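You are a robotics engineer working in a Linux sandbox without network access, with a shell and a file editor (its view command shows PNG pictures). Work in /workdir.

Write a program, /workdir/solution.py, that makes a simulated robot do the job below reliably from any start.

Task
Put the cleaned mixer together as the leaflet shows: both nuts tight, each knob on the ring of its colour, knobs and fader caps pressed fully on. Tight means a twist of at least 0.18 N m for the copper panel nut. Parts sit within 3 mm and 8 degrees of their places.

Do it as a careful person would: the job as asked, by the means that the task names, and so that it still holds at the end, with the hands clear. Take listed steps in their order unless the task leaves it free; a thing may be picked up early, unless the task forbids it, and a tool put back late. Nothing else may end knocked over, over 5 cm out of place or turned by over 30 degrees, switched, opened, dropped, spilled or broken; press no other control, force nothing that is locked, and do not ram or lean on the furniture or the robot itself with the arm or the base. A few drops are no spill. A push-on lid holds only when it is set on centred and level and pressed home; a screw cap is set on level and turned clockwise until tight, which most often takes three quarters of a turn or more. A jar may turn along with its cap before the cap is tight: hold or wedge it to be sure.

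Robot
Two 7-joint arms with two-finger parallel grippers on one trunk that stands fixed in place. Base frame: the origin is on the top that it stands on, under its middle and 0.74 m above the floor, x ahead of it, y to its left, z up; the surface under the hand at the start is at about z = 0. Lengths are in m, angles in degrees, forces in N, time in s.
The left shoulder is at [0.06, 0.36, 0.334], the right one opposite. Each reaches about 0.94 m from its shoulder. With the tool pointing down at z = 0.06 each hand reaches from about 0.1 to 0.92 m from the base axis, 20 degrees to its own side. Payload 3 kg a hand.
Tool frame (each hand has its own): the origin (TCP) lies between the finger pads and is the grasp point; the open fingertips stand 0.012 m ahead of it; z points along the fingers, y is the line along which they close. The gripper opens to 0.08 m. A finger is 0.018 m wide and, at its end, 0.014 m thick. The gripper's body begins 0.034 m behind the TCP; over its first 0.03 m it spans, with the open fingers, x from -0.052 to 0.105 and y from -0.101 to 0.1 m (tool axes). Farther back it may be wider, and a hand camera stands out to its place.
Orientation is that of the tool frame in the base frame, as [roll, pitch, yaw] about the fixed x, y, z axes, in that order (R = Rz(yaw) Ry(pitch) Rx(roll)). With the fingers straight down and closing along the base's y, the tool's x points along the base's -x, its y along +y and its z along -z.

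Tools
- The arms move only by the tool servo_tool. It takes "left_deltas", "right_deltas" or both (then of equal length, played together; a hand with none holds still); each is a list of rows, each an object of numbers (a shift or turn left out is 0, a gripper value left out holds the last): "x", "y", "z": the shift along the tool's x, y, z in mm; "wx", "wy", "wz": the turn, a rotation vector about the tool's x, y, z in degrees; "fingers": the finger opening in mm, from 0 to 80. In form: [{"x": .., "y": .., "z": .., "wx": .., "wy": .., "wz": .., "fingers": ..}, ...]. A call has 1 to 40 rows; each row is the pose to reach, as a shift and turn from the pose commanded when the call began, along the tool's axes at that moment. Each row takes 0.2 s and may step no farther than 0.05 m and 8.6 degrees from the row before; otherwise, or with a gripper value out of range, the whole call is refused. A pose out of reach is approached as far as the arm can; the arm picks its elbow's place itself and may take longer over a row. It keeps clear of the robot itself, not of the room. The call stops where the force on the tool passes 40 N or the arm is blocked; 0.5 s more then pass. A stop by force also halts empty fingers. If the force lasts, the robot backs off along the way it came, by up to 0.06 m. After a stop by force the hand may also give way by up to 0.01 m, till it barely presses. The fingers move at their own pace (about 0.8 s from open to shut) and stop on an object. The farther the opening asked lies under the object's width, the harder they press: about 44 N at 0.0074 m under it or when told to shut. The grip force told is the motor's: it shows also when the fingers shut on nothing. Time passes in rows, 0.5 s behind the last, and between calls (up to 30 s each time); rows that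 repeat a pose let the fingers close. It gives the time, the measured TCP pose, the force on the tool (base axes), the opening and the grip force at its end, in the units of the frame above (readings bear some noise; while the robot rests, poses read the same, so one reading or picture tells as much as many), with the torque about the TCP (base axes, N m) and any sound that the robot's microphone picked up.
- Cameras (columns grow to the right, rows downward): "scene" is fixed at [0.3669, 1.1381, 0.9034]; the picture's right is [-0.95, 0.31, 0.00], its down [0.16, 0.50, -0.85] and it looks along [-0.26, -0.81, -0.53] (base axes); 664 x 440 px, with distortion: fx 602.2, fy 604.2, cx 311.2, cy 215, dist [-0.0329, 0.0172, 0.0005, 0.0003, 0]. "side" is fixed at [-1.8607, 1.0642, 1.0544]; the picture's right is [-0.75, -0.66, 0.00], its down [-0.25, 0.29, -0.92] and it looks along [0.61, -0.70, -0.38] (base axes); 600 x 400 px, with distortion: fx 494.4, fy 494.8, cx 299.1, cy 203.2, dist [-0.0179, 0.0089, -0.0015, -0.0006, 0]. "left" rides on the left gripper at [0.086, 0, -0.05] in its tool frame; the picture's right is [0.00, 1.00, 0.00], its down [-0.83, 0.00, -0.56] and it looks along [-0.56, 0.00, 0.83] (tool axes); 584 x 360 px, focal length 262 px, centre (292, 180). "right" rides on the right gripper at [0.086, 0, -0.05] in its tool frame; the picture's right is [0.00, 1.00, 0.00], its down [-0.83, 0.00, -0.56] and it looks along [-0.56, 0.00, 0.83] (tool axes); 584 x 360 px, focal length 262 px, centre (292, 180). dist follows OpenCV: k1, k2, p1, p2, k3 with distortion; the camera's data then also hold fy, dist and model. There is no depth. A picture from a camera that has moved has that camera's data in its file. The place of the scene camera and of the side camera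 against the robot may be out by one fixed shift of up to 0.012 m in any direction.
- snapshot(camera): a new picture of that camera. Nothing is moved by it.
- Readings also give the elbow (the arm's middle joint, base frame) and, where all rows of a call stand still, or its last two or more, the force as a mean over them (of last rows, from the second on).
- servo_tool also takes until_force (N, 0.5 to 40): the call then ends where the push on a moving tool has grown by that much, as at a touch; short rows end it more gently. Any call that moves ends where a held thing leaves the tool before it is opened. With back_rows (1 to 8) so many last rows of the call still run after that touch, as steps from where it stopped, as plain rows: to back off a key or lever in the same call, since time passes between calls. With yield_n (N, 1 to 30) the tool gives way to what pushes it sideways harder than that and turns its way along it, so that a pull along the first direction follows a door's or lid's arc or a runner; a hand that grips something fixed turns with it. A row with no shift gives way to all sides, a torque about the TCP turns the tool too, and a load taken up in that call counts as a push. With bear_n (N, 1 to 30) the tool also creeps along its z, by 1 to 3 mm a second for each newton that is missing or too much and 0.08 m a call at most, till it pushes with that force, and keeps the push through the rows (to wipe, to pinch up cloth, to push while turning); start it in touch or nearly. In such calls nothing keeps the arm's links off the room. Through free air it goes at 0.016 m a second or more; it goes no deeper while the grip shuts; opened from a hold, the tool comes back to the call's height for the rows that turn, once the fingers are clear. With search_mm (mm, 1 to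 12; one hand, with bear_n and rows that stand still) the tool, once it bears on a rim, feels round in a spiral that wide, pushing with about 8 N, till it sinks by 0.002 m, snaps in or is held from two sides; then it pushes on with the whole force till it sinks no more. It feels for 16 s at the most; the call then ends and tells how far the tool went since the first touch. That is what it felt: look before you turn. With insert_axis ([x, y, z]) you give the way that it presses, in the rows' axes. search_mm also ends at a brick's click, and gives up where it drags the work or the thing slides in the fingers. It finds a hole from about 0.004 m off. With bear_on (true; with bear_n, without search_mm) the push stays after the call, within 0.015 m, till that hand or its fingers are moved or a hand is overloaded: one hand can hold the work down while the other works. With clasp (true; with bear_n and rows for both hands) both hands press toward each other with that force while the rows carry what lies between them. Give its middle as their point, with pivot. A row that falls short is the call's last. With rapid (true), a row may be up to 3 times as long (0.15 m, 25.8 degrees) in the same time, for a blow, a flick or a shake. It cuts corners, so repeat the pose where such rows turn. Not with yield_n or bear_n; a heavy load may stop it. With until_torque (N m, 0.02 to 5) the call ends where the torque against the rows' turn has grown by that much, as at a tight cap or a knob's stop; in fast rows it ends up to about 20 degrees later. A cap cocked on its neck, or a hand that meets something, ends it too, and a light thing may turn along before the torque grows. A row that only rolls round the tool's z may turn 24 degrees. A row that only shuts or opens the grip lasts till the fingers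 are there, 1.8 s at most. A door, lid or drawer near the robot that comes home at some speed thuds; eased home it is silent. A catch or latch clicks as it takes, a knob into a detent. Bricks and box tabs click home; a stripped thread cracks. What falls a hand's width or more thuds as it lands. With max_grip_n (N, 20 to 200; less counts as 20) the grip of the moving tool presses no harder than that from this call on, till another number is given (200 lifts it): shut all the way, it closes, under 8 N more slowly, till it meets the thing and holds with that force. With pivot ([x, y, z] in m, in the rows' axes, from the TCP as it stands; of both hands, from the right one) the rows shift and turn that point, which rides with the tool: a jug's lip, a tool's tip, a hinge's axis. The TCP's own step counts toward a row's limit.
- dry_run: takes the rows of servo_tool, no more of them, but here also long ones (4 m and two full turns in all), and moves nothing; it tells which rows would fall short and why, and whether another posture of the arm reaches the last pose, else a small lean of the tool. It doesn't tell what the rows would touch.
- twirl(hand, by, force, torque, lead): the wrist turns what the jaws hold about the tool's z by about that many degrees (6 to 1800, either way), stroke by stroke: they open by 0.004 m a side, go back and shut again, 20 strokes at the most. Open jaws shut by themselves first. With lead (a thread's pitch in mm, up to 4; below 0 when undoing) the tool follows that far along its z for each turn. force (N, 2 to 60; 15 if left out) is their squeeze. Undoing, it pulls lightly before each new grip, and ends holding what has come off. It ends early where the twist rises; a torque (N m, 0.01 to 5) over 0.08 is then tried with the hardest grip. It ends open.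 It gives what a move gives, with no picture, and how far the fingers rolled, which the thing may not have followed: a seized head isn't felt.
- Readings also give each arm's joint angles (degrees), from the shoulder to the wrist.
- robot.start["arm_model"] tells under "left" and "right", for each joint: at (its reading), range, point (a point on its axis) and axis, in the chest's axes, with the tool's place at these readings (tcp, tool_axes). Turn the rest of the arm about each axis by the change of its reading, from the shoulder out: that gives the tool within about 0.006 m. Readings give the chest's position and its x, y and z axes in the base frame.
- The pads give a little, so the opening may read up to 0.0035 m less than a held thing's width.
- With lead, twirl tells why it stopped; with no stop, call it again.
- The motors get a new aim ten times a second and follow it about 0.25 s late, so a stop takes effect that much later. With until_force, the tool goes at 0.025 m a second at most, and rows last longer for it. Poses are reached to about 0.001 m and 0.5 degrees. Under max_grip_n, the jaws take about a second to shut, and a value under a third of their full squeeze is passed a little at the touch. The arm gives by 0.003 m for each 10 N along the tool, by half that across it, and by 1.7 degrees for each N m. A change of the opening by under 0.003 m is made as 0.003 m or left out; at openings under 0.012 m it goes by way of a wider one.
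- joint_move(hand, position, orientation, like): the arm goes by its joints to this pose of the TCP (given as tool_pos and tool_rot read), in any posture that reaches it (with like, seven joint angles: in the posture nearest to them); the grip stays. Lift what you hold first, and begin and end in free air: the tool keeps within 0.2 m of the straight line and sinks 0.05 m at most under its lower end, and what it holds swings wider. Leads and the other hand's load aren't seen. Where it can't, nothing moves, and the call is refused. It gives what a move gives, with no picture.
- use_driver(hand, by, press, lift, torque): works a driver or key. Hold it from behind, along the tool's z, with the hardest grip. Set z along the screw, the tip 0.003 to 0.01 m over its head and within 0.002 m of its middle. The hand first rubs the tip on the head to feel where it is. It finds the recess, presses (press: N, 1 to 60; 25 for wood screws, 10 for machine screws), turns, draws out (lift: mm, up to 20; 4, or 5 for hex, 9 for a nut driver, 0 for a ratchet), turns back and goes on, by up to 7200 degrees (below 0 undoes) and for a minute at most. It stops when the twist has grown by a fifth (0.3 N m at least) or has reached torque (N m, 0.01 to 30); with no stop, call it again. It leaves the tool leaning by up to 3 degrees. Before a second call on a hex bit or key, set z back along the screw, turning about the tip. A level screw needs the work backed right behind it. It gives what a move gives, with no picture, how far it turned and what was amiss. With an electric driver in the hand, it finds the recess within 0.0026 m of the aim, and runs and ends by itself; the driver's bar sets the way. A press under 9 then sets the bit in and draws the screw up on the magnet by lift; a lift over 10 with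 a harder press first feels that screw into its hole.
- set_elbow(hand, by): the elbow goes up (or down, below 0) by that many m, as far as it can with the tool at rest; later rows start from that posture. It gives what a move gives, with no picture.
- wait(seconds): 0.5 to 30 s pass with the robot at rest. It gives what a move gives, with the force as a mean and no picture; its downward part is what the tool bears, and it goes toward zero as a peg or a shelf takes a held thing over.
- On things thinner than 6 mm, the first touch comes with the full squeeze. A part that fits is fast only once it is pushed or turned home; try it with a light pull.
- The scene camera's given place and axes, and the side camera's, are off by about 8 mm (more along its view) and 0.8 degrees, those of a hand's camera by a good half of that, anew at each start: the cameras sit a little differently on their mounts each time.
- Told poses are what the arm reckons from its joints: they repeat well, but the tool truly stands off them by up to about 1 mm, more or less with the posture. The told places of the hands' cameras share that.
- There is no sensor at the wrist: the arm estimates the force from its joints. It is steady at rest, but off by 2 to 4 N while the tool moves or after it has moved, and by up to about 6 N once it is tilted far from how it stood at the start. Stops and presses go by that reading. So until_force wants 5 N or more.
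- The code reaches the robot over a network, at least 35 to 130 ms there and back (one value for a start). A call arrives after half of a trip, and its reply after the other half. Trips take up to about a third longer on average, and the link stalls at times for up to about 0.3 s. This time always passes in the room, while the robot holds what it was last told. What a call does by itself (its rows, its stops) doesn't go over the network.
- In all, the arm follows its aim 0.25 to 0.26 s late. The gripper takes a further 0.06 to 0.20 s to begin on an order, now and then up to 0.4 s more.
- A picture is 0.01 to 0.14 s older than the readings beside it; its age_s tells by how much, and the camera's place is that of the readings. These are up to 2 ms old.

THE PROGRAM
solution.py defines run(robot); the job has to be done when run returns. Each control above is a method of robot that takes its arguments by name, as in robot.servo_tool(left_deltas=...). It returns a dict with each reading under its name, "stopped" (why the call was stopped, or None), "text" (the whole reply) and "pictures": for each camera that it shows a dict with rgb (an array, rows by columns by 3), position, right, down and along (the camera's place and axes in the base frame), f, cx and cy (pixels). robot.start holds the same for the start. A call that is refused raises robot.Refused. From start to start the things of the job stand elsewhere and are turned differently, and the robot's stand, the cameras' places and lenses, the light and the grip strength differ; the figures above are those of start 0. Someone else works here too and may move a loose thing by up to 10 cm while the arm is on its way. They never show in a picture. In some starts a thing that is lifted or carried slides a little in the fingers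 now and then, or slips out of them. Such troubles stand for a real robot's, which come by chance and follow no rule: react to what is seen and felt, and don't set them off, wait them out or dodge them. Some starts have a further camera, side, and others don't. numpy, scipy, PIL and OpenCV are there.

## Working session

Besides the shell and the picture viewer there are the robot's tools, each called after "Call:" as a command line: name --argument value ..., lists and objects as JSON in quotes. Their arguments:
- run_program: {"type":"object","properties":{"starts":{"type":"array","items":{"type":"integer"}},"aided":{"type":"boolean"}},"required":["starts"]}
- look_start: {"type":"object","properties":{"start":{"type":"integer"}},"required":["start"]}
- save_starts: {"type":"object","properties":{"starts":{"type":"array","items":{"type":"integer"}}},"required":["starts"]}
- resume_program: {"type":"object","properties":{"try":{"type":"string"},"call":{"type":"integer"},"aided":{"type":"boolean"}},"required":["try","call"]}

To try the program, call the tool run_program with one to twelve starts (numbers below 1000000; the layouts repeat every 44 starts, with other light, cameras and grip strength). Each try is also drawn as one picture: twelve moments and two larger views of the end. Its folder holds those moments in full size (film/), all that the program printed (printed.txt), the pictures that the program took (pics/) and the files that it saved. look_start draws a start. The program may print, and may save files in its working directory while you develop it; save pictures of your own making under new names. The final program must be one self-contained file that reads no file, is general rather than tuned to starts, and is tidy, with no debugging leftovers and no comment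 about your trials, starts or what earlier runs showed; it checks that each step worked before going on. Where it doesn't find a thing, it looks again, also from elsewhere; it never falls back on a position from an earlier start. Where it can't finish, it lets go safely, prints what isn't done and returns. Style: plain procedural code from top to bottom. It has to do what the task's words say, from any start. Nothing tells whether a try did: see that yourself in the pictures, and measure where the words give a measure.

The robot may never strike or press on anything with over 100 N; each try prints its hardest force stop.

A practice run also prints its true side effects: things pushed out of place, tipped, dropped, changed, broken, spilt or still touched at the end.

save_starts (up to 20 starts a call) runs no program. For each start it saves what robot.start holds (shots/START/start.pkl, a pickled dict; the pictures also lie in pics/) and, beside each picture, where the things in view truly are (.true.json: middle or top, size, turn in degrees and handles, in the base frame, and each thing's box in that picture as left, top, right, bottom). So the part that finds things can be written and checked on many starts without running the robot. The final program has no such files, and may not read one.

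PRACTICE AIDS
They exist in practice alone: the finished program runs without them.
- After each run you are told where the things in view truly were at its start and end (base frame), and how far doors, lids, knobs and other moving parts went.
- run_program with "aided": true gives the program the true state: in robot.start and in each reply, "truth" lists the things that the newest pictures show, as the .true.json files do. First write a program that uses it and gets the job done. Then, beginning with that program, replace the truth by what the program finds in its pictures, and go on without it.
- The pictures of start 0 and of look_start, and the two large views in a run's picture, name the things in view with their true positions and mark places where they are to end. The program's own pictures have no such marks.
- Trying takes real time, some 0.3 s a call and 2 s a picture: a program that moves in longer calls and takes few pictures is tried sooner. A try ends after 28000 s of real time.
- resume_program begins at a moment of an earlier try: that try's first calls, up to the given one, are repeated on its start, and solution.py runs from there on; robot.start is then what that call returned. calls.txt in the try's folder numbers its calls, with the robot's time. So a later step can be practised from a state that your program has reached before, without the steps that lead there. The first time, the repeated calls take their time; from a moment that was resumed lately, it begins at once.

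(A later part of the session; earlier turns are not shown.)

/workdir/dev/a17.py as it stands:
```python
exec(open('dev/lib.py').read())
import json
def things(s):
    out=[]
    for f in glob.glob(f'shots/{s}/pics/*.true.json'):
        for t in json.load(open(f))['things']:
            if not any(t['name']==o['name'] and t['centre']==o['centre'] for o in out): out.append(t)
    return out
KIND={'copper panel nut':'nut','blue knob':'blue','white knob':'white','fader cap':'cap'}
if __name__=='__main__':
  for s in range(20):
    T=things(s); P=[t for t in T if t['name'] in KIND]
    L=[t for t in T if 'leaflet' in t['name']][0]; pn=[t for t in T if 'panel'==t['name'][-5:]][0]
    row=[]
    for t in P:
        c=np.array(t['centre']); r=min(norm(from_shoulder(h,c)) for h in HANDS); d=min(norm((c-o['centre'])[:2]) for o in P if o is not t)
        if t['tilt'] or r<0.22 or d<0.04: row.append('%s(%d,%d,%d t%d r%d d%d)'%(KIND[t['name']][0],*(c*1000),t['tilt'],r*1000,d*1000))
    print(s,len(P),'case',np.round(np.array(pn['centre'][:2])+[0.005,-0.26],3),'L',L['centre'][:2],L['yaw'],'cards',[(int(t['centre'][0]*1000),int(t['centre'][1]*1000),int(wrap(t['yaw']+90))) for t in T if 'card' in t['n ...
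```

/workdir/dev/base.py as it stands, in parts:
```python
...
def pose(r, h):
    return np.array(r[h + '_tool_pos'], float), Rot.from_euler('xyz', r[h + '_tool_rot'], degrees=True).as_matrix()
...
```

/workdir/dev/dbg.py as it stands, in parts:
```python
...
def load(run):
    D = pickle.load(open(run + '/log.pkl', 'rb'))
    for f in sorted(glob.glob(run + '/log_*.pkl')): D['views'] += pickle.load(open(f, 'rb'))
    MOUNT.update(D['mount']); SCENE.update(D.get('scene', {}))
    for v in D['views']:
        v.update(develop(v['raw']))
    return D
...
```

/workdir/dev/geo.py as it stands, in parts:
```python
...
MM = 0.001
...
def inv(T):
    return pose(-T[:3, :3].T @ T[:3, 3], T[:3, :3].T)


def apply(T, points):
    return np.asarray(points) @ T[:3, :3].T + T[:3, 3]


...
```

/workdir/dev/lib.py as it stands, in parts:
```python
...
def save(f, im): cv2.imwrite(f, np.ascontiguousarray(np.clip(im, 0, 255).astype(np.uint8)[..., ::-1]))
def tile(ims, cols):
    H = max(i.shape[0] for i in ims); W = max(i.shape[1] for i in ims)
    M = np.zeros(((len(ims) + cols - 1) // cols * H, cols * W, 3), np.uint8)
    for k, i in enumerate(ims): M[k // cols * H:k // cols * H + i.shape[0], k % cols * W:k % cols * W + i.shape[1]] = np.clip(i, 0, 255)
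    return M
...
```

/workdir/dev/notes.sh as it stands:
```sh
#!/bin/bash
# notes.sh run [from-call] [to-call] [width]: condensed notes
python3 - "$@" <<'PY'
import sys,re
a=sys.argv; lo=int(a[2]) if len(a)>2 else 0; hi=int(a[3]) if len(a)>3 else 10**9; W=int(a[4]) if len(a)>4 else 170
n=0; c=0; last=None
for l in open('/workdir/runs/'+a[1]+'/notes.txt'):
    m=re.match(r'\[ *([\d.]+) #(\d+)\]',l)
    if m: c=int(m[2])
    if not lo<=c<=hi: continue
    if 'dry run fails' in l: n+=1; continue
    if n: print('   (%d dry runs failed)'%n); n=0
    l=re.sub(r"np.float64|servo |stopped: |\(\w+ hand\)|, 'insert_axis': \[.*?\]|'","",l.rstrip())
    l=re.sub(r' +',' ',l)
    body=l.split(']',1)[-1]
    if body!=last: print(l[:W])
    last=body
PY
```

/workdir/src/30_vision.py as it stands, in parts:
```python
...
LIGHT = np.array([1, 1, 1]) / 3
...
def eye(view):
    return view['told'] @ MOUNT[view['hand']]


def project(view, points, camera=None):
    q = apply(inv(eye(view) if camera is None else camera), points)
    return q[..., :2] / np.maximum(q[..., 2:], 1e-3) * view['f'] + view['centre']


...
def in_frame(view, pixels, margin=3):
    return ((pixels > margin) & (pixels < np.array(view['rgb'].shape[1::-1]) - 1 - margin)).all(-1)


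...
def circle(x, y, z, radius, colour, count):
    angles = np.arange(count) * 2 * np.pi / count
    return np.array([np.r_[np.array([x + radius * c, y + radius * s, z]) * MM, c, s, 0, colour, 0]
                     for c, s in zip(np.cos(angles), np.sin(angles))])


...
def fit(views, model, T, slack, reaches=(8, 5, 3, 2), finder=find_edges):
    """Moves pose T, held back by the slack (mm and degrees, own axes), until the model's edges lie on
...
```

View /workdir/pics/a.png

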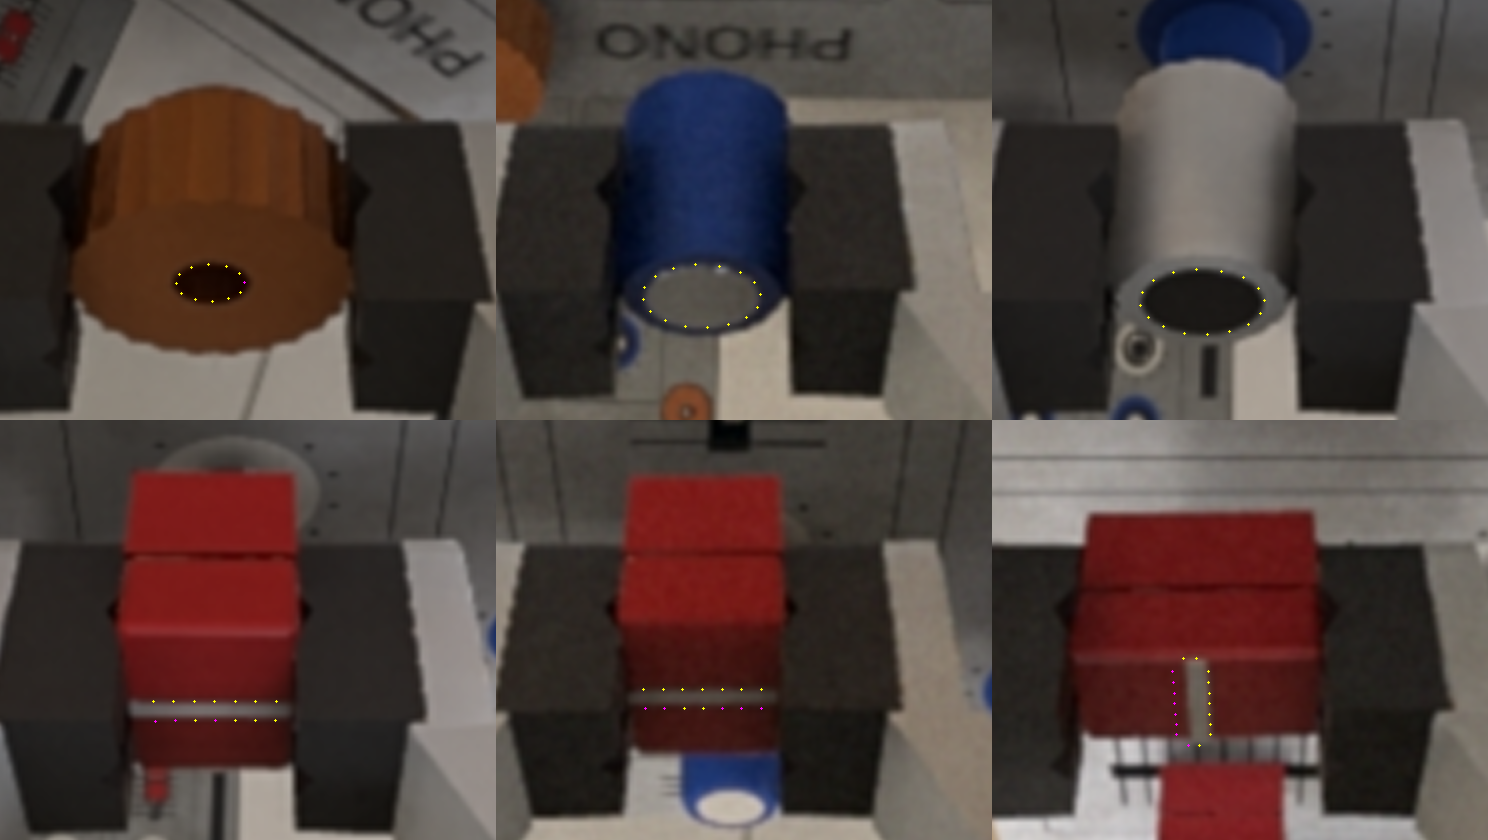

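```bash
cd /workdir && dev/notes.sh 015_start15 135 175 150 | grep -E "nut" ; cat > dev/a33.py <<'E'
exec(open('dev/lib.py').read())
D=load('runs/015_start15')
ims=[]
for v in D['views']:
    if 140<v['call']<=175 and v['tag'] in('survey','nut'):
        for t in v['truth'] or []:
            if 'nut' in t['name'] and t['centre'][2]<0.01:
                p=project(v,np.array(t['centre'])); d=apply(inv(eye(v)),np.array(t['centre']))[2]
                if in_frame(v,p,20):
                    h=int(0.035*v['f']/d); print(v['id'],v['call'],t['centre'],t['tilt'],round(d,2))
                    ims.append(cv2.resize(cv2.getRectSubPix(v['raw'],(2*h,2*h),tuple(p.tolist())),(360,360),interpolation=cv2.INTER_CUBIC))
save('pics/a.png',tile(ims[:8],4))
E
python3 dev/a33.py
```

```text
[ 244.0 #154] found nut (185.7 -121.3 7.0 | yaw -23.8 tilt 0.0) 0.51
[ 244.0 #154] rejected nut (189.9 183.9 11.7 | yaw -77.6 tilt 90.0) 0.29
[ 266.0 #157] grasp nut left (186 -121 14.5 yaw -165 pitch 0) straight cost 11 open 35
[ 274.1 #160] inspect nut (184.1 -120.9 7.0 | yaw 10.5 tilt 180.0) 0.36 TRUE-est [ 0.9 -0.1 -0. ] tilt 0/180
[ 274.1 #161] grasp nut left (187 -120 17.7 yaw -165 pitch -28) move cost 247 open 35
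[ 283.1 #166] set down nut (389 -339 28.7 yaw -180 pitch 52) cost 139
[ 304.7 #175] grasp nut right (405 -339 29.1 yaw -0 pitch 47) move cost 156 open 35
38 146 [0.185, -0.121, 0.007] 0 0.3
39 152 [0.185, -0.121, 0.007] 0 0.29
40 154 [0.185, -0.121, 0.007] 0 0.29
41 160 [0.185, -0.121, 0.007] 0 0.15
```

View /workdir/pics/a.png

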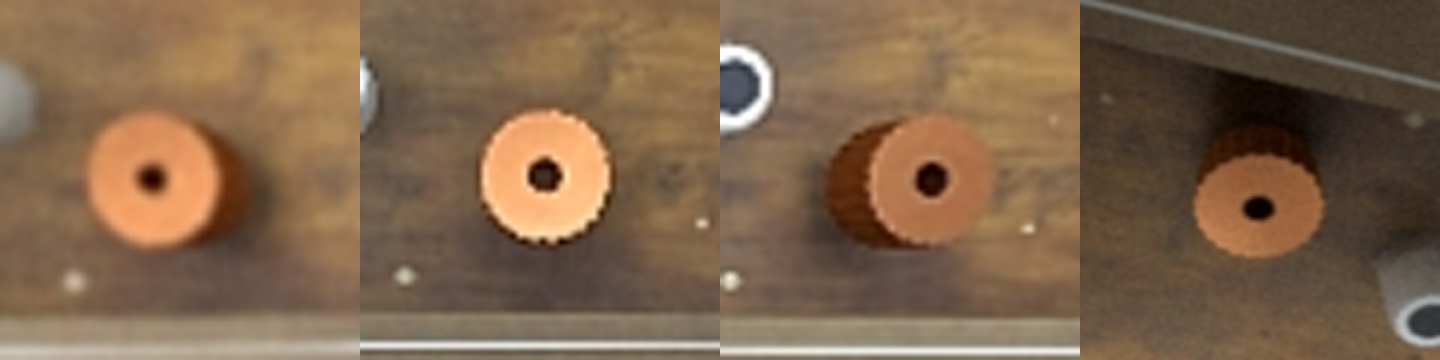

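```bash
cd /workdir && cat > dev/a34.py <<'E'
exec(open('dev/a17.py').read().split("if __name__")[0])
for s in range(20):
    print(s,[(KIND[t['name']],t['tilt']) for t in things(s) if t['name'] in KIND and t['tilt']>8], end='; ')
print()
TOP={'edges':np.vstack([circle(0,0,7,2.8,-LIGHT,12),circle(0,0,7,11.7,np.array([1,-.5,-.5]),24)]),'boxes':[]}
for run in ('015_start15','015_start9','013_start4','013_start9'):
  D=load('runs/'+run)
  for v in D['views']:
    if v['tag'] in('nut',) and 'held' not in v:
        for t in v['truth'] or []:
            if 'nut' in t['name'] and t['centre'][2]<0.03:
                d=apply(inv(eye(v)),np.array(t['centre']))[2]
                if in_frame(v,project(v,np.array(t['centre'])),20) and d<0.2:
                    out=[]
                    for off in ((0,0,0),(1.5,0,0),(0,-1.5,0)):
                        T,share=fit([v],TOP,pose(np.array(t['centre'])+np.array(off)*MM),(3,3,0.3,0.1,0.1,0.1),(5,3,2))
                        out.append('%s %.2f'%((T[:3,3]-t['centre'])/MM,share))
                    print(run,v['call'],t['tilt'],round(d,2),out)
E
python3 dev/a34.py
```

```text
0 []; 1 [('cap', 33), ('cap', 90)]; 2 [('cap', 90), ('cap', 90)]; 3 [('cap', 90)]; 4 []; 5 []; 6 []; 7 []; 8 [('blue', 180)]; 9 []; 10 [('cap', 43)]; 11 []; 12 [('white', 180)]; 13 [('cap', 90)]; 14 [('blue', 180)]; 15 [('nut', 90)]; 16 [('cap', 90)]; 17 [('nut', 51), ('blue', 88), ('white', 88)]; 18 []; 19 [('cap', 90), ('white', 88)]; 
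015_start15 160 0 0.15 ['[-1.4  -0.11  0.27] 1.00', '[-1.4  -0.11  0.27] 1.00', '[-1.41 -0.11  0.26] 1.00']
015_start15 177 90 0.15 ['[ 1.   -0.23 -0.04] 0.17', '[ 2.44 -0.53  0.  ] 0.25', '[ 0.53 -1.97 -0.02] 0.22']
015_start15 183 90 0.16 ['[0.9  0.48 0.02] 0.17', '[1.83 0.37 0.01] 0.19', '[ 0.93 -0.83  0.01] 0.19']
015_start15 199 0 0.15 ['[-0.7   0.42  0.  ] 0.97', '[-0.69  0.41 -0.01] 1.00', '[-0.7   0.42 -0.  ] 1.00']
015_start15 206 0 0.14 ['[-0.11  0.24 -0.03] 0.97', '[-0.09  0.25 -0.04] 0.97', '[-0.1   0.24 -0.04] 0.97']
015_start9 145 0 0.14 ['[-0.07  0.03  0.03] 0.83', '[-0.06  0.03  0.02] 0.81', '[-0.08  0.02  0.04] 0.81']
015_start9 287 0 0.15 ['[-0.5   0.92 -0.04] 1.00', '[-0.5   0.91 -0.04] 1.00', '[-0.5   0.91 -0.04] 1.00']
013_start4 177 0 0.15 ['[ 1.05 -0.11  0.12] 0.92', '[ 1.06 -0.11  0.12] 0.94', '[ 1.06 -0.12  0.14] 0.92']
```

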